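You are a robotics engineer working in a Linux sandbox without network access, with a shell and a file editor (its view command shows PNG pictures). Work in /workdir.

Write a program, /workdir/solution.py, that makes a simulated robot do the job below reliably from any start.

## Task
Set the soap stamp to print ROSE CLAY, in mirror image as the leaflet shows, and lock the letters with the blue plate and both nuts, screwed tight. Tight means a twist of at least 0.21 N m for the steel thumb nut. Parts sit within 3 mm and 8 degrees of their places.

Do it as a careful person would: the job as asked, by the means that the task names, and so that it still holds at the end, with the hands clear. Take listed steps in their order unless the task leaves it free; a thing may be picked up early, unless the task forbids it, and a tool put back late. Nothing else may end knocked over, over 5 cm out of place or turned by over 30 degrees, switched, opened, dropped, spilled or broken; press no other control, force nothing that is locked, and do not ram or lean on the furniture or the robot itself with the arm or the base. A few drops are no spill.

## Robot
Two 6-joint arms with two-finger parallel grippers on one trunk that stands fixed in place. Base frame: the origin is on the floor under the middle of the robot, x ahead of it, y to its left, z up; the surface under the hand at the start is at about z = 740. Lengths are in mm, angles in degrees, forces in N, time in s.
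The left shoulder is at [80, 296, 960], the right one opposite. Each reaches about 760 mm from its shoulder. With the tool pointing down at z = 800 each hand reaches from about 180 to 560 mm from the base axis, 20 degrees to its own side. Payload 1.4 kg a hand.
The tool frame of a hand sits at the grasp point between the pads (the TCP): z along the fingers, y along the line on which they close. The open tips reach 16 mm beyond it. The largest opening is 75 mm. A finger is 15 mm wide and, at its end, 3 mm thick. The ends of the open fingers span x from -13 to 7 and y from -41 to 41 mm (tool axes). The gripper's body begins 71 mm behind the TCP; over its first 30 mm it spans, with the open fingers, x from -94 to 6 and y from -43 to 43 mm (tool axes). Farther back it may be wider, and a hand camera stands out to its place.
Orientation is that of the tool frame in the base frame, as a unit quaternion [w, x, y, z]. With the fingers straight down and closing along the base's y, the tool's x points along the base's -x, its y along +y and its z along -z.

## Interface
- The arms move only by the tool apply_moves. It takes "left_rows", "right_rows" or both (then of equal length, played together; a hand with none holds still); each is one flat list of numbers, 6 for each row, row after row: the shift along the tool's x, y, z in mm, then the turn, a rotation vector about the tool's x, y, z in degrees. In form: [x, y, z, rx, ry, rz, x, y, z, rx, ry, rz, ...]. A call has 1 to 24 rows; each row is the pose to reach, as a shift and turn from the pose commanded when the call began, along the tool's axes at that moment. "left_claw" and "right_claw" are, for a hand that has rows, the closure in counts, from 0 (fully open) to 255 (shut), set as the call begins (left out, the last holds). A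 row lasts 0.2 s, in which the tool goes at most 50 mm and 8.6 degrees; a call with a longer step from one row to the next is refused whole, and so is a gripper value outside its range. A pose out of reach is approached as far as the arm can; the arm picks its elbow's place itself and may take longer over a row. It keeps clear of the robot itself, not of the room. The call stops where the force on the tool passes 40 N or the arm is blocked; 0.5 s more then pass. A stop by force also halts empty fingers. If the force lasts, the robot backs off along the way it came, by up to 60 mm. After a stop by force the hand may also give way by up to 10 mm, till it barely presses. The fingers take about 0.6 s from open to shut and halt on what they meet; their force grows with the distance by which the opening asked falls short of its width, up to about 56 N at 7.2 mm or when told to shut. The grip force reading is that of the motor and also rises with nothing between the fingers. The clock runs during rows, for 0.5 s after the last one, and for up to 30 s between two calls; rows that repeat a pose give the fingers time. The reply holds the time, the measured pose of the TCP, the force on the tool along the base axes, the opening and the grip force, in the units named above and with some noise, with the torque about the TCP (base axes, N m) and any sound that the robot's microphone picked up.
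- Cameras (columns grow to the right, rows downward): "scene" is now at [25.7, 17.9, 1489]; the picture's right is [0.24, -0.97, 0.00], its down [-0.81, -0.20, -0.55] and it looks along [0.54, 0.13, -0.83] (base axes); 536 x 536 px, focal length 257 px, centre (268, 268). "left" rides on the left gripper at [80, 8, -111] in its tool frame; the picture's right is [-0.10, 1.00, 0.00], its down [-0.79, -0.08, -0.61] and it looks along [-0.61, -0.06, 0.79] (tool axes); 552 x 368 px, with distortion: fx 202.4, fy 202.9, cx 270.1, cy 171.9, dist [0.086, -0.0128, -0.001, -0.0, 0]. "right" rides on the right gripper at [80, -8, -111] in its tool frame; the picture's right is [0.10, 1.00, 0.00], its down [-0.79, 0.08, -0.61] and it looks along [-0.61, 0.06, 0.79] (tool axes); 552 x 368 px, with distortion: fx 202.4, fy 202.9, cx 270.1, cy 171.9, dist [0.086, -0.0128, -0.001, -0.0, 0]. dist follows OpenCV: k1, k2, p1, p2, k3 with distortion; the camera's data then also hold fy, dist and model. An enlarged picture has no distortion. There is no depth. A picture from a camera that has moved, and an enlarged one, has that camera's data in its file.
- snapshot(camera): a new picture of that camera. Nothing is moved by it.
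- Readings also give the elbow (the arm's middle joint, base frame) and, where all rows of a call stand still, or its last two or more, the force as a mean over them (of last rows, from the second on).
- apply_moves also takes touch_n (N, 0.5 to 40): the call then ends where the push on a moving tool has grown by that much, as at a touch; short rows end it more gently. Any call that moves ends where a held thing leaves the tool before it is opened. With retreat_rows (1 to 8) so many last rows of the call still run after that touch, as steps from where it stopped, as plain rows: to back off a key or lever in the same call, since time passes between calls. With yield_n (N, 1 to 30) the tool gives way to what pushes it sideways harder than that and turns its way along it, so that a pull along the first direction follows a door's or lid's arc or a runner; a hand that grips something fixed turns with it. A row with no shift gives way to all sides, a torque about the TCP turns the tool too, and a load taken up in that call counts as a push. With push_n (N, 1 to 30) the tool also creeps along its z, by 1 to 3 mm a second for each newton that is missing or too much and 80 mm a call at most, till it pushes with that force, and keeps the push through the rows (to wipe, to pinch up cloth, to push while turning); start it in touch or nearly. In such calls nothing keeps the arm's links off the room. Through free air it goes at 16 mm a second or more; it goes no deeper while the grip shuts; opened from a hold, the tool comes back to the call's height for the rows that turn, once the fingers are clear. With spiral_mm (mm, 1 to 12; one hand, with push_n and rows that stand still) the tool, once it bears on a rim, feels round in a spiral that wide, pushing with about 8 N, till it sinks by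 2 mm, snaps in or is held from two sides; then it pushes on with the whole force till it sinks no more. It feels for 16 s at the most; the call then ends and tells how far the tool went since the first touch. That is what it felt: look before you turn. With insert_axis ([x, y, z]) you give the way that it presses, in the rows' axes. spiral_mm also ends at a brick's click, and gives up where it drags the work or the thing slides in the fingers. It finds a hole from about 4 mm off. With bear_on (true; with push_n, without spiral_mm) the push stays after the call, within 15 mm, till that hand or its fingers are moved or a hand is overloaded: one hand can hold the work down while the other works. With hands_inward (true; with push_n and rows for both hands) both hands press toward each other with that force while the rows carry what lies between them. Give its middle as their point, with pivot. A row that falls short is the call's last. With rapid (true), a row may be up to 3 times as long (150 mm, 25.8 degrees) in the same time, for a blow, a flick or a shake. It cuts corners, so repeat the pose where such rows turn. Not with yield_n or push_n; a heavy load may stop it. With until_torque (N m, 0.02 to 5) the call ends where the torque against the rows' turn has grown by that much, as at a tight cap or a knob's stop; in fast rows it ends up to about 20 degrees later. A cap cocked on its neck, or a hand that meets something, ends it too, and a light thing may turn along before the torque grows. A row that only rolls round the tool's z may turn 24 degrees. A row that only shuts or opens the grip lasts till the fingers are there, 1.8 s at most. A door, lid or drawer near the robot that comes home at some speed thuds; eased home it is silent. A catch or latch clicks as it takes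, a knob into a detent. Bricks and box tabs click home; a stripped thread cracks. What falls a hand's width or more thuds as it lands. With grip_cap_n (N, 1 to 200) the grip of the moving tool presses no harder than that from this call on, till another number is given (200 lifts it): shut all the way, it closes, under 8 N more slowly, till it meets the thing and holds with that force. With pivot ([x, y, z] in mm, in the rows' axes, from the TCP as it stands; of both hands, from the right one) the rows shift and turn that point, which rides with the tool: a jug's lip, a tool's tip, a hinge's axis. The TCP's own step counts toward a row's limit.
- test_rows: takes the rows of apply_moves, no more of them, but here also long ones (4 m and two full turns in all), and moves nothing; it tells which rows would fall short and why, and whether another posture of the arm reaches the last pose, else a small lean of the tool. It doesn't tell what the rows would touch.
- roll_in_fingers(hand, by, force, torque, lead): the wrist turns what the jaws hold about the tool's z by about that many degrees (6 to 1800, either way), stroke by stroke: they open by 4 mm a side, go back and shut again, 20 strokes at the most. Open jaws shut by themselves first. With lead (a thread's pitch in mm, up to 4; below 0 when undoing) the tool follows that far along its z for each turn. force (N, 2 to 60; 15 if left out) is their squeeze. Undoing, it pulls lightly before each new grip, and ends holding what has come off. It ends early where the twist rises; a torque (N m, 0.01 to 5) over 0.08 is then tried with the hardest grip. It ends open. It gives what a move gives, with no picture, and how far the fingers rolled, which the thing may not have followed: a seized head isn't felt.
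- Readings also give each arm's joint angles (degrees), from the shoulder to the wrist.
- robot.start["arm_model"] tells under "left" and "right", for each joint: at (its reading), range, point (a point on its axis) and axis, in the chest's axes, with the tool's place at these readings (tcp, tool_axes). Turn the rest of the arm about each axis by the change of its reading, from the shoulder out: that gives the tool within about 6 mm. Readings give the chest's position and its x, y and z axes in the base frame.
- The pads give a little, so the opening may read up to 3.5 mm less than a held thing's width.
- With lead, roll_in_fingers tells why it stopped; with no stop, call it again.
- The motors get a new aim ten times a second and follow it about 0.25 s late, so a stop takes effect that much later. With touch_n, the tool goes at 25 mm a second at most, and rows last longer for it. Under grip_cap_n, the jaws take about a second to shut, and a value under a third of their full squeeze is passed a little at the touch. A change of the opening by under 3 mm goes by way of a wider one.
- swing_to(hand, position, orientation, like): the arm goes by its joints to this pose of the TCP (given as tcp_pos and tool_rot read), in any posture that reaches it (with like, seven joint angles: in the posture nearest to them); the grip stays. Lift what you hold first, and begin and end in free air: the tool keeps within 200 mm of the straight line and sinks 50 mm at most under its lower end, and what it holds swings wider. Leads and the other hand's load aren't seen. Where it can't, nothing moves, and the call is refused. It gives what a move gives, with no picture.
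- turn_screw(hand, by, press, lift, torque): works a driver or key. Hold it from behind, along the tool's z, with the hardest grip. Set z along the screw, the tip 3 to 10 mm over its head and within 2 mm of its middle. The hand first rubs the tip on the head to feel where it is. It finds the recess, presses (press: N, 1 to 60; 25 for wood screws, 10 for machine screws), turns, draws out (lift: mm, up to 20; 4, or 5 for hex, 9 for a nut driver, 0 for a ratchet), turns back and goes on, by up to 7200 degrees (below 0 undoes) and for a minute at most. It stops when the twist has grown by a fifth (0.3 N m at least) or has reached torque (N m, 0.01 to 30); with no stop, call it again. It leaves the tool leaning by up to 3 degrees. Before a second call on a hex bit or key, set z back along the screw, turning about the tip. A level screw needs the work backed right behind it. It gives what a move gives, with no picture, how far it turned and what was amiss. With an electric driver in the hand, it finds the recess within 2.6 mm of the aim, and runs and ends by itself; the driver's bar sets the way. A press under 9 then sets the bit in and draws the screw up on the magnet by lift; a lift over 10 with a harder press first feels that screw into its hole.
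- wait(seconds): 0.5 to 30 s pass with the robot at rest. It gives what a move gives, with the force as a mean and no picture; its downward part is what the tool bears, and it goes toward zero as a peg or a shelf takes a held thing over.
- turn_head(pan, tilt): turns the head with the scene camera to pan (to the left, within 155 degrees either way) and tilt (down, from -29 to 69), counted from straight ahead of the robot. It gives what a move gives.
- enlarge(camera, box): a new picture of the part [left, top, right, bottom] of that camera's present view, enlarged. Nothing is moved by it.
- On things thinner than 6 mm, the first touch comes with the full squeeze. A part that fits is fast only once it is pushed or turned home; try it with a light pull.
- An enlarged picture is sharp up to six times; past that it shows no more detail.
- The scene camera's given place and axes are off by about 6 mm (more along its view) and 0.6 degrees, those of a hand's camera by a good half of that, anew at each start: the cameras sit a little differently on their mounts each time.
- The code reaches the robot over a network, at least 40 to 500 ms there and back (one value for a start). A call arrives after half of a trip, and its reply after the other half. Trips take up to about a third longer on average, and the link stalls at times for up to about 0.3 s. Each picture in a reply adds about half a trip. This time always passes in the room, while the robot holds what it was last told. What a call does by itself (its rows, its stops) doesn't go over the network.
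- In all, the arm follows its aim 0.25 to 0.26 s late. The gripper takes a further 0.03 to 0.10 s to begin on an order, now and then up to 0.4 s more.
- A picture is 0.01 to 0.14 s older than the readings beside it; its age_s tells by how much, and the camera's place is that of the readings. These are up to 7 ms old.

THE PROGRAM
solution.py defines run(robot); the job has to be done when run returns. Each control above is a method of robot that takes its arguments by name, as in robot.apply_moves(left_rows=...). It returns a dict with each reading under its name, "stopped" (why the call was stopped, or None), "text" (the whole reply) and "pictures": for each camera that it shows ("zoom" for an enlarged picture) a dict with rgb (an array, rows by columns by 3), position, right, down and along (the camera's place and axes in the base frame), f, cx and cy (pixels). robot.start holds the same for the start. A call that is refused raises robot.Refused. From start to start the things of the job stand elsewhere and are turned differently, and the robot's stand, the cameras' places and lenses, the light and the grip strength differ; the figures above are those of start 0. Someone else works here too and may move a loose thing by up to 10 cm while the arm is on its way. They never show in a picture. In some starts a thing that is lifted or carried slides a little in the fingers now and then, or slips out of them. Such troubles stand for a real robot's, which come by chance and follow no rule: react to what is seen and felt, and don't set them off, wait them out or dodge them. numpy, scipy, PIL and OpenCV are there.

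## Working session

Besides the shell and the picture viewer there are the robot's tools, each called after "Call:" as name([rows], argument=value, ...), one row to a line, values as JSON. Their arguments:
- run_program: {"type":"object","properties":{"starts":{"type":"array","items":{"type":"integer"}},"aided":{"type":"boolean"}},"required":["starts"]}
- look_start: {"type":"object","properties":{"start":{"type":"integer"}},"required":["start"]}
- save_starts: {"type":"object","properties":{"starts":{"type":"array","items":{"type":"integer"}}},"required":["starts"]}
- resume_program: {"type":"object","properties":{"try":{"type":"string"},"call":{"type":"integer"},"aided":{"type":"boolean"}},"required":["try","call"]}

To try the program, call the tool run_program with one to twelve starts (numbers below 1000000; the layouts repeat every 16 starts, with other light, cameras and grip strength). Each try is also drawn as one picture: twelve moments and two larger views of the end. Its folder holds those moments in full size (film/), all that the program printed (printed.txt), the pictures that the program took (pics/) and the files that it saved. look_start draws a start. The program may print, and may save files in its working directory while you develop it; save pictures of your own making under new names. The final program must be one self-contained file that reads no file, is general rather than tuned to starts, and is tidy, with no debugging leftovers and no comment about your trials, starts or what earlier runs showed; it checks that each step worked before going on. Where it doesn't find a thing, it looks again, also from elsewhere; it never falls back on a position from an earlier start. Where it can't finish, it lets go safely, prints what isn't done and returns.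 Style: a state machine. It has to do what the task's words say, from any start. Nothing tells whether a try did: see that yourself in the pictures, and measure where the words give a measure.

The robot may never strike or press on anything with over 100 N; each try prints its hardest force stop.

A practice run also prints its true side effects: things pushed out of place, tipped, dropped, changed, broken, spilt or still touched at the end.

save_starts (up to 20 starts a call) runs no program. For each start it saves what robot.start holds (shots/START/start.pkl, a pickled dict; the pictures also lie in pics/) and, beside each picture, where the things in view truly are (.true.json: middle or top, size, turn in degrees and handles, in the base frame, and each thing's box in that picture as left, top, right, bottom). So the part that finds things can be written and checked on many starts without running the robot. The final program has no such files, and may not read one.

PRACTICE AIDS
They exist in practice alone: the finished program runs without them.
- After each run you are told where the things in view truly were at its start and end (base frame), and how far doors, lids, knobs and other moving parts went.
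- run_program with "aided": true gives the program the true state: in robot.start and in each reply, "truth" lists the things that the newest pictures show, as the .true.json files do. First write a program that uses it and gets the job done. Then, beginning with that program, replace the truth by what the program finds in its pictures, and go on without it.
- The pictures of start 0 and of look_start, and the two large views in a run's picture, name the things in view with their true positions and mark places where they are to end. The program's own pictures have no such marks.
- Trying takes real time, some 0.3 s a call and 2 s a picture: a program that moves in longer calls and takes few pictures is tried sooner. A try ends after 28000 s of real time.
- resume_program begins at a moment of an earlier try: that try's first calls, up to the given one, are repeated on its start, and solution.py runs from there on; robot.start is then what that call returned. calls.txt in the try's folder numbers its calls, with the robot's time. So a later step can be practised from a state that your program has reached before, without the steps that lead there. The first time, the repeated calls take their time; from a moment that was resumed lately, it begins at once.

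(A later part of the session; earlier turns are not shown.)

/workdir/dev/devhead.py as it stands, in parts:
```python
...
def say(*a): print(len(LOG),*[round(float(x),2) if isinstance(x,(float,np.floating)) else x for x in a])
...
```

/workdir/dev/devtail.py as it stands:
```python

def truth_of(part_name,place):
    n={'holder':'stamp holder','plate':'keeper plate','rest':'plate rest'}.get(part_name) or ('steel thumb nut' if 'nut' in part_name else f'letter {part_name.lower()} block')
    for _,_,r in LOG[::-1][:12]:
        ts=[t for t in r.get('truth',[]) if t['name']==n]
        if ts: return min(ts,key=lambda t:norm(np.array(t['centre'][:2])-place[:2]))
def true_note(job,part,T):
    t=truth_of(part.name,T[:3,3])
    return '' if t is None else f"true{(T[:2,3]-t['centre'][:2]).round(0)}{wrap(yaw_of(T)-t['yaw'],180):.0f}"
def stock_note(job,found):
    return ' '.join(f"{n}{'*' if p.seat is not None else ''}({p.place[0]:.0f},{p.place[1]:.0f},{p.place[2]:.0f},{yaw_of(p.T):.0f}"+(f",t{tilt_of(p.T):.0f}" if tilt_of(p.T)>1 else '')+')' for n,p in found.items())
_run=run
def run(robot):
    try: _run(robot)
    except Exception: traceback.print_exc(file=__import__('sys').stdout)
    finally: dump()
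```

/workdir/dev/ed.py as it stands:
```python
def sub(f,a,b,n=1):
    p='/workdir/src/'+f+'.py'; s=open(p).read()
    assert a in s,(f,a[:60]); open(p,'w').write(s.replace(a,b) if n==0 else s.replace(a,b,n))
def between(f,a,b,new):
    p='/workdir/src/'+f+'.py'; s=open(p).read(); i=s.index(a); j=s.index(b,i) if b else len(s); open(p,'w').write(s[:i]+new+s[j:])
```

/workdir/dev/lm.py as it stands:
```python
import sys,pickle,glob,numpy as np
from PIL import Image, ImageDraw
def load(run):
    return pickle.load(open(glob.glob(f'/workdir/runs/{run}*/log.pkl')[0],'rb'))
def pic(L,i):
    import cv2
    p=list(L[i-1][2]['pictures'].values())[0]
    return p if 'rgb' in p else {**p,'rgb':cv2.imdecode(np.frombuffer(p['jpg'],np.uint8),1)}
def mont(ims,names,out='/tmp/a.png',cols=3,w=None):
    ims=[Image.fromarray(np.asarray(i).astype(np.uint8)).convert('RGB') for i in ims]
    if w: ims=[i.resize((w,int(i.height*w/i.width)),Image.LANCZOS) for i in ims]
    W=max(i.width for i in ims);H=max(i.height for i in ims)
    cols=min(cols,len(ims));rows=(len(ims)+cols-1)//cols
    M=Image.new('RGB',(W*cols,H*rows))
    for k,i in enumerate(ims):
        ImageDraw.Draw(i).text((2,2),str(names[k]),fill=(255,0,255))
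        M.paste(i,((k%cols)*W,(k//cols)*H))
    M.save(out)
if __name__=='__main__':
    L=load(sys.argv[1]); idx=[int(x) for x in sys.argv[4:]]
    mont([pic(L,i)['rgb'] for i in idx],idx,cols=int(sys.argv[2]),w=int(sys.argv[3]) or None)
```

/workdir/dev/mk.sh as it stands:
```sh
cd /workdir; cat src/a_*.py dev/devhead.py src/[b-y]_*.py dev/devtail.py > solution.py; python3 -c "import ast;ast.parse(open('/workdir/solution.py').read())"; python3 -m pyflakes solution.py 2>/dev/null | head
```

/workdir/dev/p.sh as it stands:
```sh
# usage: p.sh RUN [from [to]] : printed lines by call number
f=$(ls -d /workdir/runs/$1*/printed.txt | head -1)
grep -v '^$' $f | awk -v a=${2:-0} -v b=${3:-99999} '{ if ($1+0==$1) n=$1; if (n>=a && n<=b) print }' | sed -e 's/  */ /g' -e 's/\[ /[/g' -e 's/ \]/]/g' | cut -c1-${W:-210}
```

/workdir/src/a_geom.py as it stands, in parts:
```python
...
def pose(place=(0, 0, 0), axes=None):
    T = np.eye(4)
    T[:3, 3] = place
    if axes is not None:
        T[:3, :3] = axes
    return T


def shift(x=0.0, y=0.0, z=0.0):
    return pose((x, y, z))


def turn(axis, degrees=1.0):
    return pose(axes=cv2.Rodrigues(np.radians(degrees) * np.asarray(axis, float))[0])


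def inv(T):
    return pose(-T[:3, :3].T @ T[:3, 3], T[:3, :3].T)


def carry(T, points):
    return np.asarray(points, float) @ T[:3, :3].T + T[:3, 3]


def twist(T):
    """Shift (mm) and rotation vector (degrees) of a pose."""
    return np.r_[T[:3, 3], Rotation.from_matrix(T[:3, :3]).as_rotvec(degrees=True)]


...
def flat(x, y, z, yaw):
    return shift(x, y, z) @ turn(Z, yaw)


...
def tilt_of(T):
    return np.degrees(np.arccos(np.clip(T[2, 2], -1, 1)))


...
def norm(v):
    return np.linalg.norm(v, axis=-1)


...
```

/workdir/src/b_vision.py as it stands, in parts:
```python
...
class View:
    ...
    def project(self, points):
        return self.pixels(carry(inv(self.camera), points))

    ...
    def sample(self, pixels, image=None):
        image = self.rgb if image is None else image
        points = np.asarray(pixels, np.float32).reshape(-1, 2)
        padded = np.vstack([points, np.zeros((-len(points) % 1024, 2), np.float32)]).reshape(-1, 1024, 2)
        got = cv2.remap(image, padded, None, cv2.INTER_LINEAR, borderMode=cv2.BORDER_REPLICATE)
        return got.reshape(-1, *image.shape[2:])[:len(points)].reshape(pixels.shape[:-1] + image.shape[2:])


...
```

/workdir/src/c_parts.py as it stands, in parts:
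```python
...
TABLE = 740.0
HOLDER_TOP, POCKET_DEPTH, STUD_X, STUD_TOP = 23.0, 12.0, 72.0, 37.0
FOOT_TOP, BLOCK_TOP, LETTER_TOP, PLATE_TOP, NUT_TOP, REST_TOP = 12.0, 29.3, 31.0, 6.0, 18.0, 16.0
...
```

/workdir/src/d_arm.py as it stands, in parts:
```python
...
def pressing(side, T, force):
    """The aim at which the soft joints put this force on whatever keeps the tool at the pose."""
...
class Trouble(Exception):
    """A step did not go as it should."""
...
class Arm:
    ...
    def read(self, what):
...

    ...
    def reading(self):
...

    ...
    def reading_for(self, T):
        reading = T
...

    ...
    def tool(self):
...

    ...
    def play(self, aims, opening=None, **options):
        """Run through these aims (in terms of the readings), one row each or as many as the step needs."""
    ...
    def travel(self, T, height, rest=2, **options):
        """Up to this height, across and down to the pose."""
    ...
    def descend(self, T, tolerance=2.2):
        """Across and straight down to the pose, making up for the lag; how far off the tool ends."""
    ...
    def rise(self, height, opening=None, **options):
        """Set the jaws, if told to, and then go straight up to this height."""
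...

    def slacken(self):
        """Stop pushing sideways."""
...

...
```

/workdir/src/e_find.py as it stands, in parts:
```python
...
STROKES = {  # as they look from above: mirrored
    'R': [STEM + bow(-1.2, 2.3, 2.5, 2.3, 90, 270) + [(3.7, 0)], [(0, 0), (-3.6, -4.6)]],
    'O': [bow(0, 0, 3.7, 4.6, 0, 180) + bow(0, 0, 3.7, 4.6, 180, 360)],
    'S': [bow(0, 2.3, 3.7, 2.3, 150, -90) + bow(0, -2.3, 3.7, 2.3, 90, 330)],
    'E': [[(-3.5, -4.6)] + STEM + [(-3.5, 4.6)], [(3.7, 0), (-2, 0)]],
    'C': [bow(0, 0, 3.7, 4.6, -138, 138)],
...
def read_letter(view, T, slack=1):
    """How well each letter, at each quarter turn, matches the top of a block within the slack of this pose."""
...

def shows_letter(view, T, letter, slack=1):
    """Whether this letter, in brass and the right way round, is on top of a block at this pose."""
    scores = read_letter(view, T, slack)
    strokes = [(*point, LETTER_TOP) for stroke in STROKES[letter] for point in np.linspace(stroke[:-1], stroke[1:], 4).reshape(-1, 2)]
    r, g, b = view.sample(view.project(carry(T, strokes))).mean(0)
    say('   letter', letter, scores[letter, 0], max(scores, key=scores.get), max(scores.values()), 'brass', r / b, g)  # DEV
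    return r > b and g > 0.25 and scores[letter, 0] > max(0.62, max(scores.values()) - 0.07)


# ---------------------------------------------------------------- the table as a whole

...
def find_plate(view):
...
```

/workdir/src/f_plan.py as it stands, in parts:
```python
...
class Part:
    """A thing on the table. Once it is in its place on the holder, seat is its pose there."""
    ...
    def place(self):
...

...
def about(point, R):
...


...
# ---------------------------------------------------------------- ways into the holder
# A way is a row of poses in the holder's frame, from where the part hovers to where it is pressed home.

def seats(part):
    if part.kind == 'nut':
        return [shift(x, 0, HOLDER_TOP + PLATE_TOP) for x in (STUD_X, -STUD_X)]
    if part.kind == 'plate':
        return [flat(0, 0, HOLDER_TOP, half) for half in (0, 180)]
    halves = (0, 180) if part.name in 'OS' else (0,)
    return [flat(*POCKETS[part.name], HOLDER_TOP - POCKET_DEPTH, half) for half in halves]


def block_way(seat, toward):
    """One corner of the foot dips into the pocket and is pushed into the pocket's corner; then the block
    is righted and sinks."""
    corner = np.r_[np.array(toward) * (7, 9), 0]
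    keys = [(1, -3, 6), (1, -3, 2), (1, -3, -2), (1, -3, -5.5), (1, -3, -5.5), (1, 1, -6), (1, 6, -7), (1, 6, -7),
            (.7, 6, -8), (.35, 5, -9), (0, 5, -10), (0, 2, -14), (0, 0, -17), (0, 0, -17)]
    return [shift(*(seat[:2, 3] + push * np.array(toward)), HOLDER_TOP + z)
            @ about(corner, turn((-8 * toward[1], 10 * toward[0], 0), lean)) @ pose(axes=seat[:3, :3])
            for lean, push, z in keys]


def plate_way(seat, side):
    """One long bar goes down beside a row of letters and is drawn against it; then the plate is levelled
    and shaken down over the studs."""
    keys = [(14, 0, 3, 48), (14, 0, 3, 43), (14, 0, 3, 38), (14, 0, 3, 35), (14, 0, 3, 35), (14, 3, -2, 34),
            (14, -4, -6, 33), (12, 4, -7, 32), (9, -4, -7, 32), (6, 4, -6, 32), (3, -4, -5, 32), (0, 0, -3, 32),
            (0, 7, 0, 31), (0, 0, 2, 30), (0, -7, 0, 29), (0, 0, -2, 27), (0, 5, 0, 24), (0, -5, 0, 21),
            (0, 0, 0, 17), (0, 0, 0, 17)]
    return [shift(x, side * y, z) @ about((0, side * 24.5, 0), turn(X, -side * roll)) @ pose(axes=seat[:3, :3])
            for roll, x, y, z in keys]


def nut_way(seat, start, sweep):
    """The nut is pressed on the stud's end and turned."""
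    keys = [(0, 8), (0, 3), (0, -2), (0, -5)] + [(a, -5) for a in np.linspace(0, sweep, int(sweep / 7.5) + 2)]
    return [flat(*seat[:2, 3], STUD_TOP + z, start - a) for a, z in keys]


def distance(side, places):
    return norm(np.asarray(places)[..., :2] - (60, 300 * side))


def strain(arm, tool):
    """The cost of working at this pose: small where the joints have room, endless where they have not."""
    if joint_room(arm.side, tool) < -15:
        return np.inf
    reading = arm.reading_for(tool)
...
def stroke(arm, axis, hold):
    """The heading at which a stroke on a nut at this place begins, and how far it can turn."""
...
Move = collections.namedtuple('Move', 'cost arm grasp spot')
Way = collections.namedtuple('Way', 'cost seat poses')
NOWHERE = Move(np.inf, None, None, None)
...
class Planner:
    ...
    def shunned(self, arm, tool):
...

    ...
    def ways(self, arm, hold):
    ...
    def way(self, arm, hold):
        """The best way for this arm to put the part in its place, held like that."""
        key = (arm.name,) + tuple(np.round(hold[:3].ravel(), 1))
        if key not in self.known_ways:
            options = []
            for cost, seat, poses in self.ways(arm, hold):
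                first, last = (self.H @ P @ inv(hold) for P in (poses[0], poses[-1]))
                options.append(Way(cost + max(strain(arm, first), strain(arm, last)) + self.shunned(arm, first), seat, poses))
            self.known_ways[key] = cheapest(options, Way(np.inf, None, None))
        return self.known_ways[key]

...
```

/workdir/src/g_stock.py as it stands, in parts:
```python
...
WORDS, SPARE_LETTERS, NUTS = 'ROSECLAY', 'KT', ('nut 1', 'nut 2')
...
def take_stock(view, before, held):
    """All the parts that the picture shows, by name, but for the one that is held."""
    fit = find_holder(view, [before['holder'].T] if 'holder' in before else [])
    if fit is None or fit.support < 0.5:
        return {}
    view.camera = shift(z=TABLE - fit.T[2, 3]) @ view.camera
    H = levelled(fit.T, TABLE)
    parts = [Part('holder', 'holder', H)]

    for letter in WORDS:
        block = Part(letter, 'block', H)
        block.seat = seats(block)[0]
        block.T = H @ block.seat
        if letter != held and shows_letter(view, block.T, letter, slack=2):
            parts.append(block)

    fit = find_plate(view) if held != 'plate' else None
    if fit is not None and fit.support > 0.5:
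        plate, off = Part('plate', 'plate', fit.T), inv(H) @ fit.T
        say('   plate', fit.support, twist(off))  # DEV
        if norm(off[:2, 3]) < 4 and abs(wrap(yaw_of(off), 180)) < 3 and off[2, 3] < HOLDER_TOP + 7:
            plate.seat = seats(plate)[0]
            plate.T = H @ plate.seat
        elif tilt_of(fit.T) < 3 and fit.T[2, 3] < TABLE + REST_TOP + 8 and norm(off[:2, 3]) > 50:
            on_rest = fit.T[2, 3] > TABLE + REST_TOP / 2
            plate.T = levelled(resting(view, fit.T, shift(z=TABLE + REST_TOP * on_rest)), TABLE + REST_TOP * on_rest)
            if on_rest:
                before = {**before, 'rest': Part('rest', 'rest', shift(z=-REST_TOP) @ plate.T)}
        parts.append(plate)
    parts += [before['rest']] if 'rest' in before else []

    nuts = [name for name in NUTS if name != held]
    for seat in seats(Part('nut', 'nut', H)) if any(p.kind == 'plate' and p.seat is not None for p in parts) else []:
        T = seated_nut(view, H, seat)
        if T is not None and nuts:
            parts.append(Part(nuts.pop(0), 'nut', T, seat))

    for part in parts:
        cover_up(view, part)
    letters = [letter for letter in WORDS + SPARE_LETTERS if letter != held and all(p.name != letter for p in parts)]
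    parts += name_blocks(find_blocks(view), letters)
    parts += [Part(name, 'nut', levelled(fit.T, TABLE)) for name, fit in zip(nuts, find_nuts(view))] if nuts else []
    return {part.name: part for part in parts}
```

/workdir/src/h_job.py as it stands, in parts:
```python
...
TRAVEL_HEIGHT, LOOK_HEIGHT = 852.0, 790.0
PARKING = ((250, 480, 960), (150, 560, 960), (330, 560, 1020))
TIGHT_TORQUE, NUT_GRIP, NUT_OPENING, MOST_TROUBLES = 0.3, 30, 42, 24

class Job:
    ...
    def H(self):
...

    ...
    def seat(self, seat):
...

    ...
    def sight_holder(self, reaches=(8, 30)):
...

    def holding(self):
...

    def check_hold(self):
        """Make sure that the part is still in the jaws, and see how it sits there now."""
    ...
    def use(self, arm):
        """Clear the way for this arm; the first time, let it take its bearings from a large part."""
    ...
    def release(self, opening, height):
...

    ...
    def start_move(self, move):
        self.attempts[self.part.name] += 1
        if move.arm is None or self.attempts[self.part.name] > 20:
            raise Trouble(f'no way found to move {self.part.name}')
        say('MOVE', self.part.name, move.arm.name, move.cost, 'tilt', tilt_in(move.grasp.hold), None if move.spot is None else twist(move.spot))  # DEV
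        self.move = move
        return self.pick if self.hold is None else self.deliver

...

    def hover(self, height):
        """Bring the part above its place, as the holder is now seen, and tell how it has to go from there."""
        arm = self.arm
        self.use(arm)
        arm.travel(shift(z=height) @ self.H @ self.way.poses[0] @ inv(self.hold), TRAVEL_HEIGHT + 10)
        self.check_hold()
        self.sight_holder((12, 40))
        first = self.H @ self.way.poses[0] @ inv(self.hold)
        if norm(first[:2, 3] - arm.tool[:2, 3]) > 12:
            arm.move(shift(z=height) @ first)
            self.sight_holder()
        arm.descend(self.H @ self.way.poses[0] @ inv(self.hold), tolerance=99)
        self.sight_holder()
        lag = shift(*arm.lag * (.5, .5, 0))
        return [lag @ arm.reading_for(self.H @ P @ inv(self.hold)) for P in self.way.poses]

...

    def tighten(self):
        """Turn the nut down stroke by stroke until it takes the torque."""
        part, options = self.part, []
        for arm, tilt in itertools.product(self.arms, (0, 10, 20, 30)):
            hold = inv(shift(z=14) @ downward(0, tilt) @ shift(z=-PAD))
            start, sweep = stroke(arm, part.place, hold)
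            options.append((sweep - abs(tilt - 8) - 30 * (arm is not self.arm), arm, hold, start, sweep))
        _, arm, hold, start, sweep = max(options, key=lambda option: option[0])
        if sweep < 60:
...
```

```bash
cd /workdir; sh dev/p.sh 018_start10 630 670 | grep -v 'letter [ROSECLAY] .*brass\|innov'; python3 - <<'E'
import sys; sys.path.insert(0,'dev')
from h import *
L=load('018_start10')
for i in range(652,671):
    r=L[i-1][2]
    print(i,L[i-1][0],[ (t['name'][:6],t.get('centre'),t.get('yaw'),t.get('tilt'),t.get('foot_top_z')) for t in r.get('truth',[]) if 'keeper' in t['name'] or 'holder' in t['name']])
print(L[668][2]['text'][:400])
E
python3 dev/lm.py 018_start10 3 520 653 654 656 660 661 663
```

```text
630 plate 0.96 [-103.87 148.01 1.33 -0.13 0.07 -148.98]
630 SURVEY holder(419,180,740,149) R*(386,180,751,149) O*(402,170,751,149) S*(418,160,751,149) E*(435,150,751,149) C*(403,209,751,149) L*(419,199,751,149) A*(436,189,751,149) Y*(452,180,751,149) plate(433,-1,74
630 STATE decide plate
630 MOVE plate left 0.4 tilt 0.0 None
630 STATE pick plate
631 767.5s l n19 {'left_claw': 0} [435.5 -2.4 802.2] err [2.4 -1.7 -1.2] [-0.2 -0.1 0.] F [-2.1 1. 0.8] op 75.0 {'stops so far': '1, the hardest at 40 N'}
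632 sight plate 15 0.98 199 [-1.12 -3.07 0.99 0.34 -0.3 0.27]
632 refit 0.98 [-0.75 -2.13 0.96 0. 0. 0.24] errors [-2.88 13.7 -3.07 4.53 5.41 -0.45] true[-1. -6.]0
633 769.6s l n7 {} [432. -2. 758.7] err [1.9 -0.9 1.2] [-0.2 -0.1 -0.] F [-1.9 2.1 0.6] op 75.0 {'stops so far': '1, the hardest at 40 N'}
634 770.6s l n2 {} [432.8 -2.6 757.9] err [2.3 -0.7 2.9] [-0.3 -0.3 -0.] F [-2.1 1.5 0.9] op 75.0 {'stops so far': '1, the hardest at 40 N'}
635 772.9s l n8 {'grip_cap_n': 200, 'left_claw': 255} [431. -0.3 845.3] err [0.3 2. -3.6] [0.1 0.1 -0.1] F [-2.5 2.6 -2.1] op 57.3 {'stops so far': '1, the hardest at 40 N'}
635 STATE deliver plate
635 STATE set_plate plate
636 775.7s l n11 {} [416.2 169.5 828.3] err [0.9 -3.3 -1.9] [-0.5 0. -0.1] F [-0.6 0.1 0.1] op 57.3 {'stops so far': '1, the hardest at 40 N'}
637 held plate 0.92 186 [-0.95 -0.09 0.35 0.05 0.02 -0.18] open 57.3
638 sight holder 12 0.0 0 [3.29 2.12 -2.95 -0. 0. 0.]
639 sight holder 40 0.0 0 [23.41 4.98 -43.87 -0. 0. 0.]
set_plate: holder is not where it was
639 STATE recover plate
640 777.6s l n4 {} [413.8 170.6 843.4] err [-1.5 -2.1 -6.2] [-0.1 0.7 -0.1] F [1.8 -1.2 -3.3] op 57.3 {'stops so far': '1, the hardest at 40 N'}
640 STATE survey plate
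641 780.8s l n13 {} [250.3 480.6 956.6] err [0.3 0.6 -3.5] [-0.2 0.2 -0.1] F [2.5 1.1 -0.1] op 57.3 {'stops so far': '1, the hardest at 40 N'}
651 SURVEY holder(419,180,740,149) R*(386,180,751,149) O*(402,170,751,149) S*(418,160,751,149) E*(435,151,751,149) C*(403,209,751,149) L*(419,199,751,149) A*(436,189,751,149) Y*(452,180,751,149) rest(627,-117,7
651 STATE decide plate
651 MOVE plate left 0.02 tilt 0.36 None
651 STATE deliver plate
651 STATE set_plate plate
652 787.7s l n14 {} [425.6 185.5 825.6] err [1.5 -0.3 -4.3] [-0.1 -0.3 -0.1] F [-1.5 0.4 -0.5] op 57.3 {'stops so far': '1, the hardest at 40 N'}
653 held plate 0.88 186 [-0.03 0.01 -0.07 0.22 0.02 -0.09] open 57.3
654 sight holder 12 0.98 22 [-0. 0.98 0.01 0.36 -0. 0.11]
654 refit 0.98 [-0.01 0.64 0. 0. 0. 0.11] errors [-5.11 6.23 -0.36 2.16 6.26 -0.46] true[-0. -3.]0
655 789.5s l n5 {} [424.1 186.4 812.9] err [1.8 0.9 -1.2] [0.3 -0.6 -0.2] F [-0.6 0.1 -0.9] op 57.3 {'stops so far': '1, the hardest at 40 N'}
656 sight holder 8 0.93 21 [0. -0.33 0.01 0.35 0. 0.15]
656 refit 0.93 [0.01 -0.4 0. 0. 0. 0.16] errors [-5.17 6.27 -0.33 2.2 6.29 -0.47] true[-0. -2.]0
657 794.0s l n19 {} [421.9 177.9 794.9] err [2.6 -0.5 21.7] [-0. -0.6 0.2] F [1.5 -0.3 10.8] op 57.3 {'stops so far': '1, the hardest at 40 N'}
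657 SUNK [2.28 0.11 15.22 0.29 -0.65 0.16]
658 795.6s l n5 {} [416.7 180.7 820.9] err [-2.7 2.5 -7.8] [0.6 0.6 -0.] F [2. -0.9 -2.1] op 57.3 {'stops so far': '1, the hardest at 40 N'}
659 797.8s l n8 {} [424.5 186.4 827.7] err [0.6 0.8 -2.3] [0.4 -0.4 -0.1] F [-0.2 -0.3 -0.6] op 57.3 {'stops so far': '1, the hardest at 40 N'}
660 held plate 0.91 185 [-0.15 -0.05 0.15 0.22 0.76 0.01] open 57.3
661 sight holder 12 0.98 25 [1.75 -1.03 -1.65 0.68 -0.23 0.17]
661 refit 0.94 [1.26 -1.1 0. 0. 0. 0.22] errors [-4.91 5.78 -0.08 2.08 6.2 -0.46] true[-1. -1.]1
662 799.6s l n5 {} [424. 187. 810.5] err [1.2 0.3 -1.6] [0.3 -0.1 -0.1] F [-2.9 1.4 -0.9] op 57.3 {'stops so far': '1, the hardest at 40 N'}
663 sight holder 8 0.89 22 [0. 1.06 0.01 0.53 -0. -0.1]
663 refit 0.85 [-0.01 0.71 0. 0. 0. -0.08] errors [-4.88 5.9 -0.16 2.09 6.25 -0.45] true[-1. -2.]1
664 804.1s l n19 {} [421.5 178.9 794.7] err [2.8 -0.8 21.6] [0. -0.5 0.2] F [-0.6 0.5 11.9] op 57.3 {'stops so far': '1, the hardest at 40 N'}
664 SUNK [2.72 0.27 15.14 0.23 -0.47 0.21]
665 805.5s l n4 {} [415.7 180.5 822.3] err [-3.1 1. -6.3] [0.5 0.8 0.1] F [-1.5 -0.1 -2.4] op 57.3 {'stops so far': '1, the hardest at 40 N'}
666 807.6s l n8 {} [424.4 186.6 829.] err [1.4 -0.2 -0.7] [0.4 -0.4 0.1] F [-0.8 -0.1 -0.1] op 57.3 {'stops so far': '1, the hardest at 40 N'}
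667 held plate 0.92 185 [-0.06 0.03 0.1 0.1 0.5 0.02] open 57.3
668 sight holder 12 0.98 25 [0.46 -0.21 -0.41 0.61 -0.07 -0.05]
668 refit 0.98 [0.86 -0.4 0. 0. 0. -0.01] errors [-4.84 5.67 -0.38 2.02 6.2 -0.45] true[-2. -1.]1
669 810.0s l n5 {} [422.4 187.6 811.3] err [1.4 -0.1 1.] [0.2 -0.4 -0.] F [1.4 0.9 0.] op 0.0 stopped in row 5 (left hand): the held thing left the tool; the commanded pose is now the {'stops so far': '1, the h
set_plate: stopped in row 5 (left hand): the held thing left the tool; the commanded pose is now the measured one
669 STATE recover plate
670 812.4s l n8 {'left_claw': 221} [421.9 188. 845.8] err [-0.5 0.7 -5.7] [0.1 0.3 -0.] F [1. -0.2 -0.7] op 10.0 {'stops so far': '1, the hardest at 40 N'}
670 STATE survey plate
652 apply_moves [('stamp ', [419.0, 182.0, 759.0], 149.0, 0, [740.0, 777.0]), ('keeper', [427.0, 186.0, 812.0], 149.0, 14, [802.0, 823.0])]
653 enlarge [('stamp ', [419.0, 182.0, 759.0], 149.0, 0, [740.0, 777.0]), ('keeper', [427.0, 186.0, 812.0], 149.0, 14, [802.0, 823.0])]
654 enlarge [('stamp ', [419.0, 182.0, 759.0], 149.0, 0, [740.0, 777.0]), ('keeper', [427.0, 186.0, 812.0], 149.0, 14, [802.0, 823.0])]
655 apply_moves [('stamp ', [419.0, 182.0, 759.0], 149.0, 0, [740.0, 777.0]), ('keeper', [425.0, 186.0, 800.0], 149.0, 14, [789.0, 811.0])]
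656 enlarge [('stamp ', [419.0, 182.0, 759.0], 149.0, 0, [740.0, 777.0]), ('keeper', [425.0, 186.0, 800.0], 149.0, 14, [789.0, 811.0])]
657 apply_moves [('stamp ', [419.0, 182.0, 759.0], 149.0, 0, [740.0, 777.0]), ('keeper', [424.0, 182.0, 785.0], 150.0, 0, [781.0, 788.0])]
658 apply_moves [('stamp ', [419.0, 182.0, 759.0], 149.0, 0, [740.0, 777.0]), ('keeper', [418.0, 184.0, 807.0], 150.0, 1, [802.0, 812.0])]
659 apply_moves [('stamp ', [419.0, 182.0, 759.0], 149.0, 0, [740.0, 777.0]), ('keeper', [425.0, 185.0, 815.0], 149.0, 14, [804.0, 825.0])]
660 enlarge [('stamp ', [419.0, 182.0, 759.0], 149.0, 0, [740.0, 777.0]), ('keeper', [425.0, 185.0, 815.0], 149.0, 14, [804.0, 825.0])]
661 enlarge [('stamp ', [419.0, 182.0, 759.0], 149.0, 0, [740.0, 777.0]), ('keeper', [425.0, 185.0, 815.0], 149.0, 14, [804.0, 825.0])]
662 apply_moves [('stamp ', [419.0, 182.0, 759.0], 149.0, 0, [740.0, 777.0]), ('keeper', [425.0, 186.0, 798.0], 150.0, 14, [787.0, 808.0])]
663 enlarge [('stamp ', [419.0, 182.0, 759.0], 149.0, 0, [740.0, 777.0]), ('keeper', [425.0, 186.0, 798.0], 150.0, 14, [787.0, 808.0])]
664 apply_moves [('stamp ', [419.0, 182.0, 759.0], 149.0, 0, [740.0, 777.0]), ('keeper', [423.0, 182.0, 785.0], 150.0, 0, [781.0, 788.0])]
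665 apply_moves [('stamp ', [419.0, 182.0, 759.0], 149.0, 0, [740.0, 777.0]), ('keeper', [418.0, 184.0, 809.0], 150.0, 1, [804.0, 814.0])]
666 apply_moves [('stamp ', [419.0, 182.0, 759.0], 149.0, 0, [740.0, 777.0]), ('keeper', [425.0, 186.0, 816.0], 150.0, 14, [806.0, 826.0])]
667 enlarge [('stamp ', [419.0, 182.0, 759.0], 149.0, 0, [740.0, 777.0]), ('keeper', [425.0, 186.0, 816.0], 150.0, 14, [806.0, 826.0])]
668 enlarge [('stamp ', [419.0, 182.0, 759.0], 149.0, 0, [740.0, 777.0]), ('keeper', [425.0, 186.0, 816.0], 150.0, 14, [806.0, 826.0])]
669 apply_moves [('stamp ', [419.0, 182.0, 759.0], 149.0, 0, [740.0, 777.0]), ('keeper', [420.0, 184.0, 784.0], 150.0, 2, [778.0, 791.0])]
670 apply_moves [('stamp ', [419.0, 182.0, 759.0], 149.0, 0, [740.0, 777.0]), ('keeper', [420.0, 184.0, 784.0], 150.0, 2, [778.0, 791.0])]
clock: 810.0
left_tcp_pos: [427.3, 181.9, 811.8]
left_tool_rot: [0.04, 0.26, 0.956, -0.127]
left_ft_force: [1.4, 0.9, 0.0]
left_wrist_torque: [0.0, 0.02, -0.01]
left_opening: 0.0
left_grip_force: 31.8
left_joint angles: [13.3, 38.5, 0.0, 92.2, 45.1, 75.2, -16.6]
left_elbow: [238.9, 257.9, 1167.0]
right_tcp_pos: [245.2, -479.1, 961.1]
right_tool_rot: [-0.028, 0.033, 0.999, 0.01]
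right_ft_force: [-0
```

View /tmp/a.png

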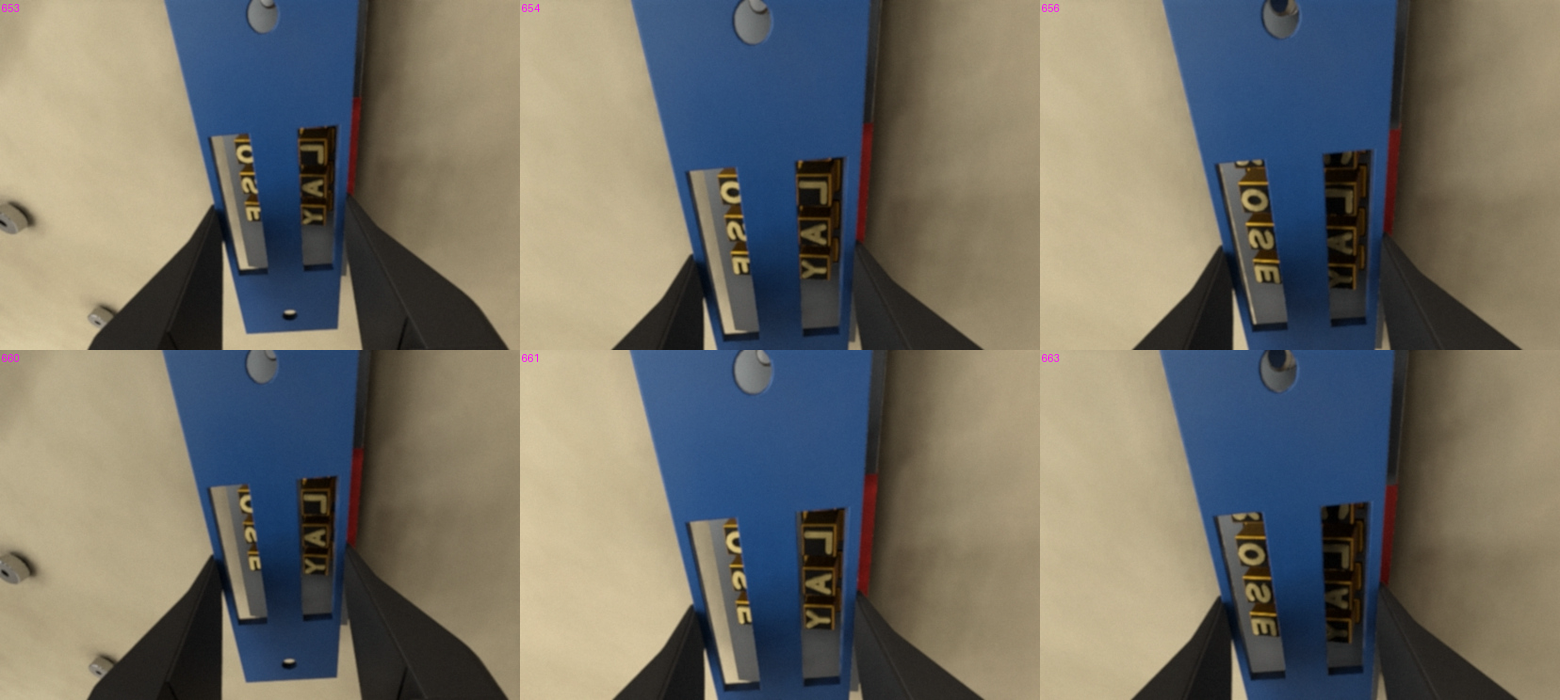

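```bash
cd /workdir; cat dev/ed.py; python3 - <<'E'
import sys; sys.path.insert(0,'dev')
from ed import *
f='src/f_plan.py'
between(f,"# A way is a row of poses in the holder's frame","def seats(part):","""# A way is a row of steps in the holder's frame, from where the part hovers to where it is pressed home.
# Each step is a pose of the part and the force with which it is to press there.

""")
between(f,"def block_way(seat, toward):","def distance(side, places):",'''def block_way(seat, toward):
    """One corner of the foot dips into the pocket and is pushed into the pocket's corner; then the block
    is righted and sinks."""
    toward = np.array(toward)
    keys = [  # lean, shift toward that corner in x and y, height over the rim, sideways and downward force
        (1, 0, -7, 8, 0, 0), (1, -5.5, -7, 7, 0, 0), (1, -5.5, -7, 4, 0, 0), (1, -5.5, -7, 1, 0, 0),
        (1, -5.5, -7, -1, 0, 2), (1, -5.5, -7, -1.5, 0, 4), (1, -4, -5, -2, 0.5, 5), (1, -2, -2.5, -2.5, 1.2, 5),
        (1, 0, 0, -3, 2, 5), (1, 0, 0, -3.5, 3.3, 5), (1, 0, 0, -4, 4.5, 5), (1, 0, 0, -4, 4.5, 5),
        (.75, 0, 0, -4.5, 4.5, 6), (.5, 0, 0, -5, 4, 6), (.25, 0, 0, -6, 3.5, 7), (0, 0, 0, -7, 2.5, 7),
        (-.2, 0, 0, -8, 1, 8), (0, 0, 0, -10, -1, 7), (0, 0, 0, -11, 0, 6), (0, 0, 0, -11, 0, 6)]
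    return [Step(shift(*(seat[:2, 3] + toward * (x, y)), HOLDER_TOP + z)
                 @ about(np.r_[toward * (7, 9), 0], turn((-11 * toward[1], 13 * toward[0], 0), lean))
                 @ pose(axes=seat[:3, :3]), np.r_[push * toward, -down]) for lean, x, y, z, push, down in keys]


def plate_way(seat, side):
    """One long bar goes down beside a row of letters; the plate slides along until the row is in its window,
    is drawn against it, and is then levelled and stirred down over the studs."""
    keys = [(22, 4, z, 0, 0, down) for z, down in ((50, 0), (45, 0), (40, 0), (37, 2), (36, 4), (36, 4))]
    keys += [(22, 4, 36, 5 * np.sin(a), 0, 4) for a in np.radians(np.arange(20, 361, 20))]
    keys += [(22, 2, 35, 0, -1.5, 4), (22, 0, 34, 0, -3.5, 4), (22, 0, 34, 0, -3.5, 4)]
    keys += [(max(0, 22 - 2 * i), 0, min(34, 40 - 0.8 * i), 3.5 * np.sin(0.9 * i), -3.5 * np.cos(0.9 * i), 6)
             for i in range(1, 20)] + [(0, 0, 24, 0, 0, 6)] * 2
    return [Step(shift(0, side * y, z) @ about((0, side * 24.5, 0), turn(X, -side * roll)) @ pose(axes=seat[:3, :3]),
                 np.array([along, side * across, -down])) for roll, y, z, along, across, down in keys]


def nut_way(seat, start, sweep):
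    """The nut is set on the stud's end, stirred until it finds it, and turned."""
    keys = [(0, 6, 0, 0, 0), (0, 3, 0, 0, 0), (0, 0, 0, 0, 1), (0, -1, 0, 0, 4), (0, -1, 0, 0, 4)]
    keys += [(0, -1, r * np.cos(0.7 * i), r * np.sin(0.7 * i), 4) for i, r in enumerate(np.linspace(1.2, 3.5, 20))]
    keys += [(a, -1, 0, 0, 5) for a in np.linspace(0, sweep, int(sweep / 7.5) + 2)]
    return [Step(flat(*seat[:2, 3], STUD_TOP + z, start - a), np.array([x, y, -down])) for a, z, x, y, down in keys]


''')
sub(f,"""def seats(part):""","""Step = collections.namedtuple('Step', 'pose force')


def seats(part):""")
sub(f,"'cost seat poses'","'cost seat steps'")
sub(f,"""            for cost, seat, poses in self.ways(arm, hold):
                first, last = (self.H @ P @ inv(hold) for P in (poses[0], poses[-1]))
                options.append(Way(cost + max(strain(arm, first), strain(arm, last)) + self.shunned(arm, first), seat, poses))""",
"""            for cost, seat, steps in self.ways(arm, hold):
                first, last = (self.H @ step.pose @ inv(hold) for step in (steps[0], steps[-1]))
                options.append(Way(cost + max(strain(arm, first), strain(arm, last)) + self.shunned(arm, first), seat, steps))""")
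sub(f,"import_marker","",0) if False else None
f='src/h_job.py'
between(f,"    def hover(self, height):","    def tighten(self):",'''    def first_pose(self):
        return self.H @ self.way.steps[0].pose @ inv(self.hold)

    def go_in(self, aside):
        """Look at the part and at the holder from a little aside, then follow the way; the part's pose from its seat."""
        arm = self.arm
        self.use(arm)
        for _ in range(3):
            arm.travel(self.H @ shift(*aside) @ inv(self.H) @ self.first_pose(), TRAVEL_HEIGHT + 10)
            self.check_hold()
            before = self.H
            self.sight_holder((12, 40))
            if norm(twist(inv(before) @ self.H)) < 10:
                break
        arm.descend(self.first_pose(), tolerance=99)
        if self.part.kind != 'plate':
            self.sight_holder()
        say('   hover', hover_note(self))  # DEV
        lag = shift(*arm.lag * (.5, .5, 0))
        arm.play([pressing(arm.side, lag @ arm.reading_for(self.H @ P @ inv(self.hold)), self.H[:3, :3] @ force)
                  for P, force in self.way.steps[1:]])
        say('SUNK', twist(self.off_seat()))  # DEV
        return self.off_seat()

    def off_seat(self):
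        return inv(self.H @ self.way.seat) @ self.arm.tool @ self.hold

    def back_out(self):
        """The part has not gone in: lift it out, to try another way."""
        self.setbacks.append((self.arm, self.first_pose()))
        self.arm.slacken()
        self.arm.rise(self.arm.reading[2, 3] + 35)
        return self.decide

    def set_letter(self):
        arm, part, off = self.arm, self.part, self.go_in((0, 0, 22))
        if off[2, 3] > 6 or not self.holding():
            return self.back_out
        self.release(22, arm.aim[2, 3] + 55)
        self.seat(self.way.seat)
        if not shows_letter(self.sight_holder(), part.T, part.name, slack=2, least=0.45):
            raise Trouble(f'{part.name} is not seen in its pocket')
        return self.decide

    def set_plate(self):
        low_side = np.sign(self.way.steps[0].pose[1, 2])
        if self.go_in((0, -60 * low_side, 20))[2, 3] > 5 or not self.holding():
            return self.back_out
        self.release(72, self.arm.aim[2, 3] + 60)
        self.seat(self.way.seat)
        self.sight_holder()
        return self.decide

    def start_nut(self):
        """A nut that has caught on its thread does not come up with a light pull."""
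        arm = self.arm
        self.go_in((0, 0, 14))
        low = arm.reading
        arm.play([pressing(arm.side, low, 7 * Z)] * 4)
        say('PULL', arm.reading[2, 3] - low[2, 3], twist(self.off_seat()))  # DEV
        if arm.reading[2, 3] - low[2, 3] > 3.5 or not self.holding():
            return self.back_out
        arm.play([low] * 2)
        self.release(NUT_OPENING, arm.aim[2, 3] + 35)
        self.seat(self.way.seat)
        return self.tighten

''')
f='src/e_find.py'
between(f,"def shows_letter(view, T, letter, slack=1):","# ---------------------------------------------------------------- the table as a whole",'''def shows_letter(view, T, letter, slack=1, least=0.6):
    """Whether this letter, the right way round, is on top of a block at this pose."""
    scores = read_letter(view, T, slack)
    say('   letter', letter, scores[letter, 0], max(scores, key=scores.get), max(scores.values()), 'brass')  # DEV
    return scores[letter, 0] > max(least, max(scores.values()) - 0.07)


def pale_strokes(view, T, letter):
    """Whether the letter's strokes have the colour of type, and not that of the holder."""
    strokes = [np.linspace(stroke[:-1], stroke[1:], 4).reshape(-1, 2) for stroke in STROKES[letter]]
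    r, g, b = view.sample(view.project(carry(T, [(*point, LETTER_TOP) for point in np.vstack(strokes)]))).mean(0)
    return r > b and g > 0.25


''')
f='src/g_stock.py'
between(f,"    for letter in WORDS:\n        block","    fit = find_plate(view)","")
sub(f,"""    parts += [before['rest']] if 'rest' in before else []
""","""    parts += [before['rest']] if 'rest' in before else []

    covered = any(p.kind == 'plate' and norm(p.place[:2] - H[:2, 3]) < 110 and p.place[2] > TABLE + 18 for p in parts)
    for letter in WORDS:
        block = Part(letter, 'block', H)
        block.seat = seats(block)[0]
        block.T = H @ block.seat
        known = covered and letter in before and before[letter].seat is not None
        if known or (letter != held and shows_letter(view, block.T, letter, slack=2) and pale_strokes(view, block.T, letter)):
            parts.append(block)
""")
open('dev/devhead.py','a').write('''
def hover_note(job):
    part=job.part; t=truth_of(part.name,(job.arm.tool@job.hold)[:3,3]); th=truth_of('holder',job.H[:3,3])
    B=inv(job.H)@job.arm.tool@job.hold; mid=(0,0,{'block':15.5,'plate':3,'nut':9}[part.kind]); c=carry(B,mid)
    s=f"est-plan {(c-carry(job.way.steps[0].pose,mid)).round(1)}"
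    if t is None or th is None: return s
    e=carry(inv(flat(*th['centre'][:2],740,th['yaw'])),t['centre'])-c
    return s+f" true-est {e.round(1)} tilt {tilt_of(B):.0f}/{t['tilt']}"
''')
E
grep -n "\.poses" src/*.py dev/dry.py; sh dev/mk.sh; grep -n "" runs/018_start7/calls.txt | sed -n '466,473p' | cut -c1-150;  grep -n "" runs/018_start10/calls.txt | sed -n '584,589p' | cut -c1-150
```

```text
def sub(f,a,b,n=1):
    p='/workdir/src/'+f+'.py'; s=open(p).read()
    assert a in s,(f,a[:60]); open(p,'w').write(s.replace(a,b) if n==0 else s.replace(a,b,n))
def between(f,a,b,new):
    p='/workdir/src/'+f+'.py'; s=open(p).read(); i=s.index(a); j=s.index(b,i) if b else len(s); open(p,'w').write(s[:i]+new+s[j:])
src/h_job.py:207:        planner = self.planner(drag.poses[-1], [carry(T, SOLIDS['holder'][0]) for T in drag.poses])
src/h_job.py:271:        arm.travel(shift(z=height) @ self.H @ self.way.poses[0] @ inv(self.hold), TRAVEL_HEIGHT + 10)
src/h_job.py:274:        first = self.H @ self.way.poses[0] @ inv(self.hold)
src/h_job.py:278:        arm.descend(self.H @ self.way.poses[0] @ inv(self.hold), tolerance=99)
src/h_job.py:281:        return [lag @ arm.reading_for(self.H @ P @ inv(self.hold)) for P in self.way.poses]
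dev/dry.py:32:            p=d.blockers[0]; pl=Planner(arms,p,P,d.poses[-1],keep_free=[carry(T,SOLIDS['holder'][0]) for T in d.poses]); m=pl.by_the_table(pl.picks())
dev/dry.py:35:        out.append(f"DRAG{d.arm.name[0]}{10*len(d.poses)-10}/{wrap(yaw_of(d.poses[-1])-yaw_of(H.T)):.0f}c{d.cost:.1f}"); H.T=d.poses[-1]; drawp(im,H,(0,160,160))
466:466 688.9 s enlarge
467:467 691.0 s apply_moves
468:468 691.3 s enlarge
469:469 694.8 s apply_moves
470:470 697.5 s apply_moves
471:471 697.7 s enlarge
472:472 702.8 s apply_moves
473:473 704.0 s turn_head
584:584 702.9 s enlarge
585:585 706.1 s apply_moves
586:586 708.5 s apply_moves
587:587 708.5 s enlarge
588:588 711.8 s apply_moves
589:589 712.9 s turn_headTraceback (most recent call last):
  File "<stdin>", line 4, in <module>
  File "/workdir/dev/ed.py", line 5, in between
    p='/workdir/src/'+f+'.py'; s=open(p).read(); i=s.index(a); j=s.index(b,i) if b else len(s); open(p,'w').write(s[:i]+new+s[j:])
                                 ~~~~^^^
FileNotFoundError: [Errno 2] No such file or directory: '/workdir/src/src/f_plan.py.py'
```

```bash
cd /workdir; cat > dev/ed.py <<'E'
def path(f): return '/workdir/src/'+f.replace('src/','').replace('.py','')+'.py'
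def sub(f,a,b,n=1):
    p=path(f); s=open(p).read()
    assert a in s,(f,a[:60]); open(p,'w').write(s.replace(a,b) if n==0 else s.replace(a,b,n))
def between(f,a,b,new):
    p=path(f); s=open(p).read(); i=s.index(a); j=s.index(b,i) if b else len(s); open(p,'w').write(s[:i]+new+s[j:])
E
d=$(ls -dt /tmp/bash_jobs.*/* | sed -n 2p); ls $d; grep -l "low_side" -r /tmp/bash_jobs.* 2>/dev/null | head
```

```text
pid
rc
stderr
stdout
waiter
```

```bash
cd /workdir; cat > /tmp/e1.py <<'E'
import sys; sys.path.insert(0,'dev')
from ed import *
f='f_plan'
between(f,"# A way is a row of poses in the holder's frame","def seats(part):","""# A way is a row of steps in the holder's frame, from where the part hovers to where it is pressed home.
# Each step is a pose of the part and the force with which it is to press there.

Step = collections.namedtuple('Step', 'pose force')


""")
between(f,"def block_way(seat, toward):","def distance(side, places):",'''def block_way(seat, toward):
    """One corner of the foot dips into the pocket and is pushed into the pocket's corner; then the block
    is righted and sinks."""
    toward = np.array(toward)
    keys = [  # lean, shift toward that corner in x and y, height over the rim, sideways and downward force
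        (1, 0, -7, 8, 0, 0), (1, -5.5, -7, 7, 0, 0), (1, -5.5, -7, 4, 0, 0), (1, -5.5, -7, 1, 0, 0),
        (1, -5.5, -7, -1, 0, 2), (1, -5.5, -7, -1.5, 0, 4), (1, -4, -5, -2, 0.5, 5), (1, -2, -2.5, -2.5, 1.2, 5),
        (1, 0, 0, -3, 2, 5), (1, 0, 0, -3.5, 3.3, 5), (1, 0, 0, -4, 4.5, 5), (1, 0, 0, -4, 4.5, 5),
        (.75, 0, 0, -4.5, 4.5, 6), (.5, 0, 0, -5, 4, 6), (.25, 0, 0, -6, 3.5, 7), (0, 0, 0, -7, 2.5, 7),
        (-.2, 0, 0, -8, 1, 8), (0, 0, 0, -10, -1, 7), (0, 0, 0, -11, 0, 6), (0, 0, 0, -11, 0, 6)]
    return [Step(shift(*(seat[:2, 3] + toward * (x, y)), HOLDER_TOP + z)
                 @ about(np.r_[toward * (7, 9), 0], turn((-11 * toward[1], 13 * toward[0], 0), lean))
                 @ pose(axes=seat[:3, :3]), np.r_[push * toward, -down]) for lean, x, y, z, push, down in keys]


def plate_way(seat, side):
    """One long bar goes down beside a row of letters; the plate slides along until the row is in its window,
    is drawn against it, and is then levelled and stirred down over the studs."""
    keys = [(22, 4, z, 0, 0, down) for z, down in ((50, 0), (45, 0), (40, 0), (37, 2), (36, 4), (36, 4))]
    keys += [(22, 4, 36, 5 * np.sin(a), 0, 4) for a in np.radians(np.arange(20, 361, 20))]
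    keys += [(22, 2, 35, 0, -1.5, 4), (22, 0, 34, 0, -3.5, 4), (22, 0, 34, 0, -3.5, 4)]
    keys += [(max(0, 22 - 2 * i), 0, min(34, 40 - 0.8 * i), 3.5 * np.sin(0.9 * i), -3.5 * np.cos(0.9 * i), 6)
             for i in range(1, 20)] + [(0, 0, 24, 0, 0, 6)] * 2
    return [Step(shift(0, side * y, z) @ about((0, side * 24.5, 0), turn(X, -side * roll)) @ pose(axes=seat[:3, :3]),
                 np.array([along, side * across, -down])) for roll, y, z, along, across, down in keys]


def nut_way(seat, start, sweep):
    """The nut is set on the stud's end, stirred until it finds it, and turned."""
    keys = [(0, 6, 0, 0, 0), (0, 3, 0, 0, 0), (0, 0, 0, 0, 1), (0, -1, 0, 0, 4), (0, -1, 0, 0, 4)]
    keys += [(0, -1, r * np.cos(0.7 * i), r * np.sin(0.7 * i), 4) for i, r in enumerate(np.linspace(1.2, 3.5, 20))]
    keys += [(a, -1, 0, 0, 5) for a in np.linspace(0, sweep, int(sweep / 7.5) + 2)]
    return [Step(flat(*seat[:2, 3], STUD_TOP + z, start - a), np.array([x, y, -down])) for a, z, x, y, down in keys]


''')
sub(f,"'cost seat poses'","'cost seat steps'")
sub(f,"""            for cost, seat, poses in self.ways(arm, hold):
                first, last = (self.H @ P @ inv(hold) for P in (poses[0], poses[-1]))
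                options.append(Way(cost + max(strain(arm, first), strain(arm, last)) + self.shunned(arm, first), seat, poses))""",
"""            for cost, seat, steps in self.ways(arm, hold):
                first, last = (self.H @ step.pose @ inv(hold) for step in (steps[0], steps[-1]))
                options.append(Way(cost + max(strain(arm, first), strain(arm, last)) + self.shunned(arm, first), seat, steps))""")
f='h_job'
between(f,"    def hover(self, height):","    def tighten(self):",'''    def first_pose(self):
        return self.H @ self.way.steps[0].pose @ inv(self.hold)

    def go_in(self, aside):
        """Look at the part and at the holder from a little aside, then follow the way; the part's pose from its seat."""
        arm = self.arm
        self.use(arm)
        for _ in range(3):
            arm.travel(self.H @ shift(*aside) @ inv(self.H) @ self.first_pose(), TRAVEL_HEIGHT + 10)
            self.check_hold()
            before = self.H
            self.sight_holder((12, 40))
            if norm(twist(inv(before) @ self.H)) < 10:
                break
        arm.descend(self.first_pose(), tolerance=99)
        if self.part.kind != 'plate':
            self.sight_holder()
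        say('   hover', hover_note(self))  # DEV
        lag = shift(*arm.lag * (.5, .5, 0))
        arm.play([pressing(arm.side, lag @ arm.reading_for(self.H @ P @ inv(self.hold)), self.H[:3, :3] @ force)
                  for P, force in self.way.steps[1:]])
        say('SUNK', twist(self.off_seat()))  # DEV
        return self.off_seat()

    def off_seat(self):
        return inv(self.H @ self.way.seat) @ self.arm.tool @ self.hold

    def back_out(self):
        """The part has not gone in: lift it out, to try another way."""
        self.setbacks.append((self.arm, self.first_pose()))
        self.arm.slacken()
        self.arm.rise(self.arm.reading[2, 3] + 35)
        return self.decide

    def set_letter(self):
        arm, part, off = self.arm, self.part, self.go_in((0, 0, 22))
        if off[2, 3] > 6 or not self.holding():
            return self.back_out
        self.release(22, arm.aim[2, 3] + 55)
        self.seat(self.way.seat)
        if not shows_letter(self.sight_holder(), part.T, part.name, slack=2, least=0.45):
            raise Trouble(f'{part.name} is not seen in its pocket')
        return self.decide

    def set_plate(self):
        low_side = np.sign(self.way.steps[0].pose[1, 2])
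        if self.go_in((0, -60 * low_side, 20))[2, 3] > 5 or not self.holding():
            return self.back_out
        self.release(72, self.arm.aim[2, 3] + 60)
        self.seat(self.way.seat)
        self.sight_holder()
        return self.decide

    def start_nut(self):
        """A nut that has caught on its thread does not come up with a light pull."""
        arm = self.arm
        self.go_in((0, 0, 14))
        low = arm.reading
        arm.play([pressing(arm.side, low, 7 * Z)] * 4)
        say('PULL', arm.reading[2, 3] - low[2, 3], twist(self.off_seat()))  # DEV
        if arm.reading[2, 3] - low[2, 3] > 3.5 or not self.holding():
            return self.back_out
        arm.play([low] * 2)
        self.release(NUT_OPENING, arm.aim[2, 3] + 35)
        self.seat(self.way.seat)
        return self.tighten

''')
f='e_find'
between(f,"def shows_letter(view, T, letter, slack=1):","# ---------------------------------------------------------------- the table as a whole",'''def shows_letter(view, T, letter, slack=1, least=0.6):
    """Whether this letter, the right way round, is on top of a block at this pose."""
    scores = read_letter(view, T, slack)
    say('   letter', letter, scores[letter, 0], max(scores, key=scores.get), max(scores.values()), 'brass')  # DEV
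    return scores[letter, 0] > max(least, max(scores.values()) - 0.07)


def pale_strokes(view, T, letter):
    """Whether the letter's strokes have the colour of type, and not that of the holder."""
    strokes = [np.linspace(stroke[:-1], stroke[1:], 4).reshape(-1, 2) for stroke in STROKES[letter]]
    r, g, b = view.sample(view.project(carry(T, [(*point, LETTER_TOP) for point in np.vstack(strokes)]))).mean(0)
    return r > b and g > 0.25


''')
f='g_stock'
between(f,"    for letter in WORDS:\n        block","    fit = find_plate(view)","")
sub(f,"""    parts += [before['rest']] if 'rest' in before else []
""","""    parts += [before['rest']] if 'rest' in before else []

    covered = any(p.kind == 'plate' and norm(p.place[:2] - H[:2, 3]) < 110 and p.place[2] > TABLE + 18 for p in parts)
    for letter in WORDS:
        block = Part(letter, 'block', H)
        block.seat = seats(block)[0]
        block.T = H @ block.seat
        known = covered and letter in before and before[letter].seat is not None
        if known or (letter != held and shows_letter(view, block.T, letter, slack=2) and pale_strokes(view, block.T, letter)):
            parts.append(block)
""")
open('dev/devhead.py','a').write('''
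def hover_note(job):
    part=job.part; t=truth_of(part.name,(job.arm.tool@job.hold)[:3,3]); th=truth_of('holder',job.H[:3,3])
    B=inv(job.H)@job.arm.tool@job.hold; mid=(0,0,{'block':15.5,'plate':3,'nut':9}[part.kind]); c=carry(B,mid)
    s=f"est-plan {(c-carry(job.way.steps[0].pose,mid)).round(1)}"
    if t is None or th is None: return s
    e=carry(inv(flat(*th['centre'][:2],740,th['yaw'])),t['centre'])-c
    return s+f" true-est {e.round(1)} tilt {tilt_of(B):.0f}/{t['tilt']}"
''')
sub('h_job',"0.3, 30, 42, 24","0.3, 30, 42, 5")
sub('h_job',"self.attempts[self.part.name] > 20","self.attempts[self.part.name] > 6")
E
python3 /tmp/e1.py; sh dev/mk.sh
```

```text
(no output)
```

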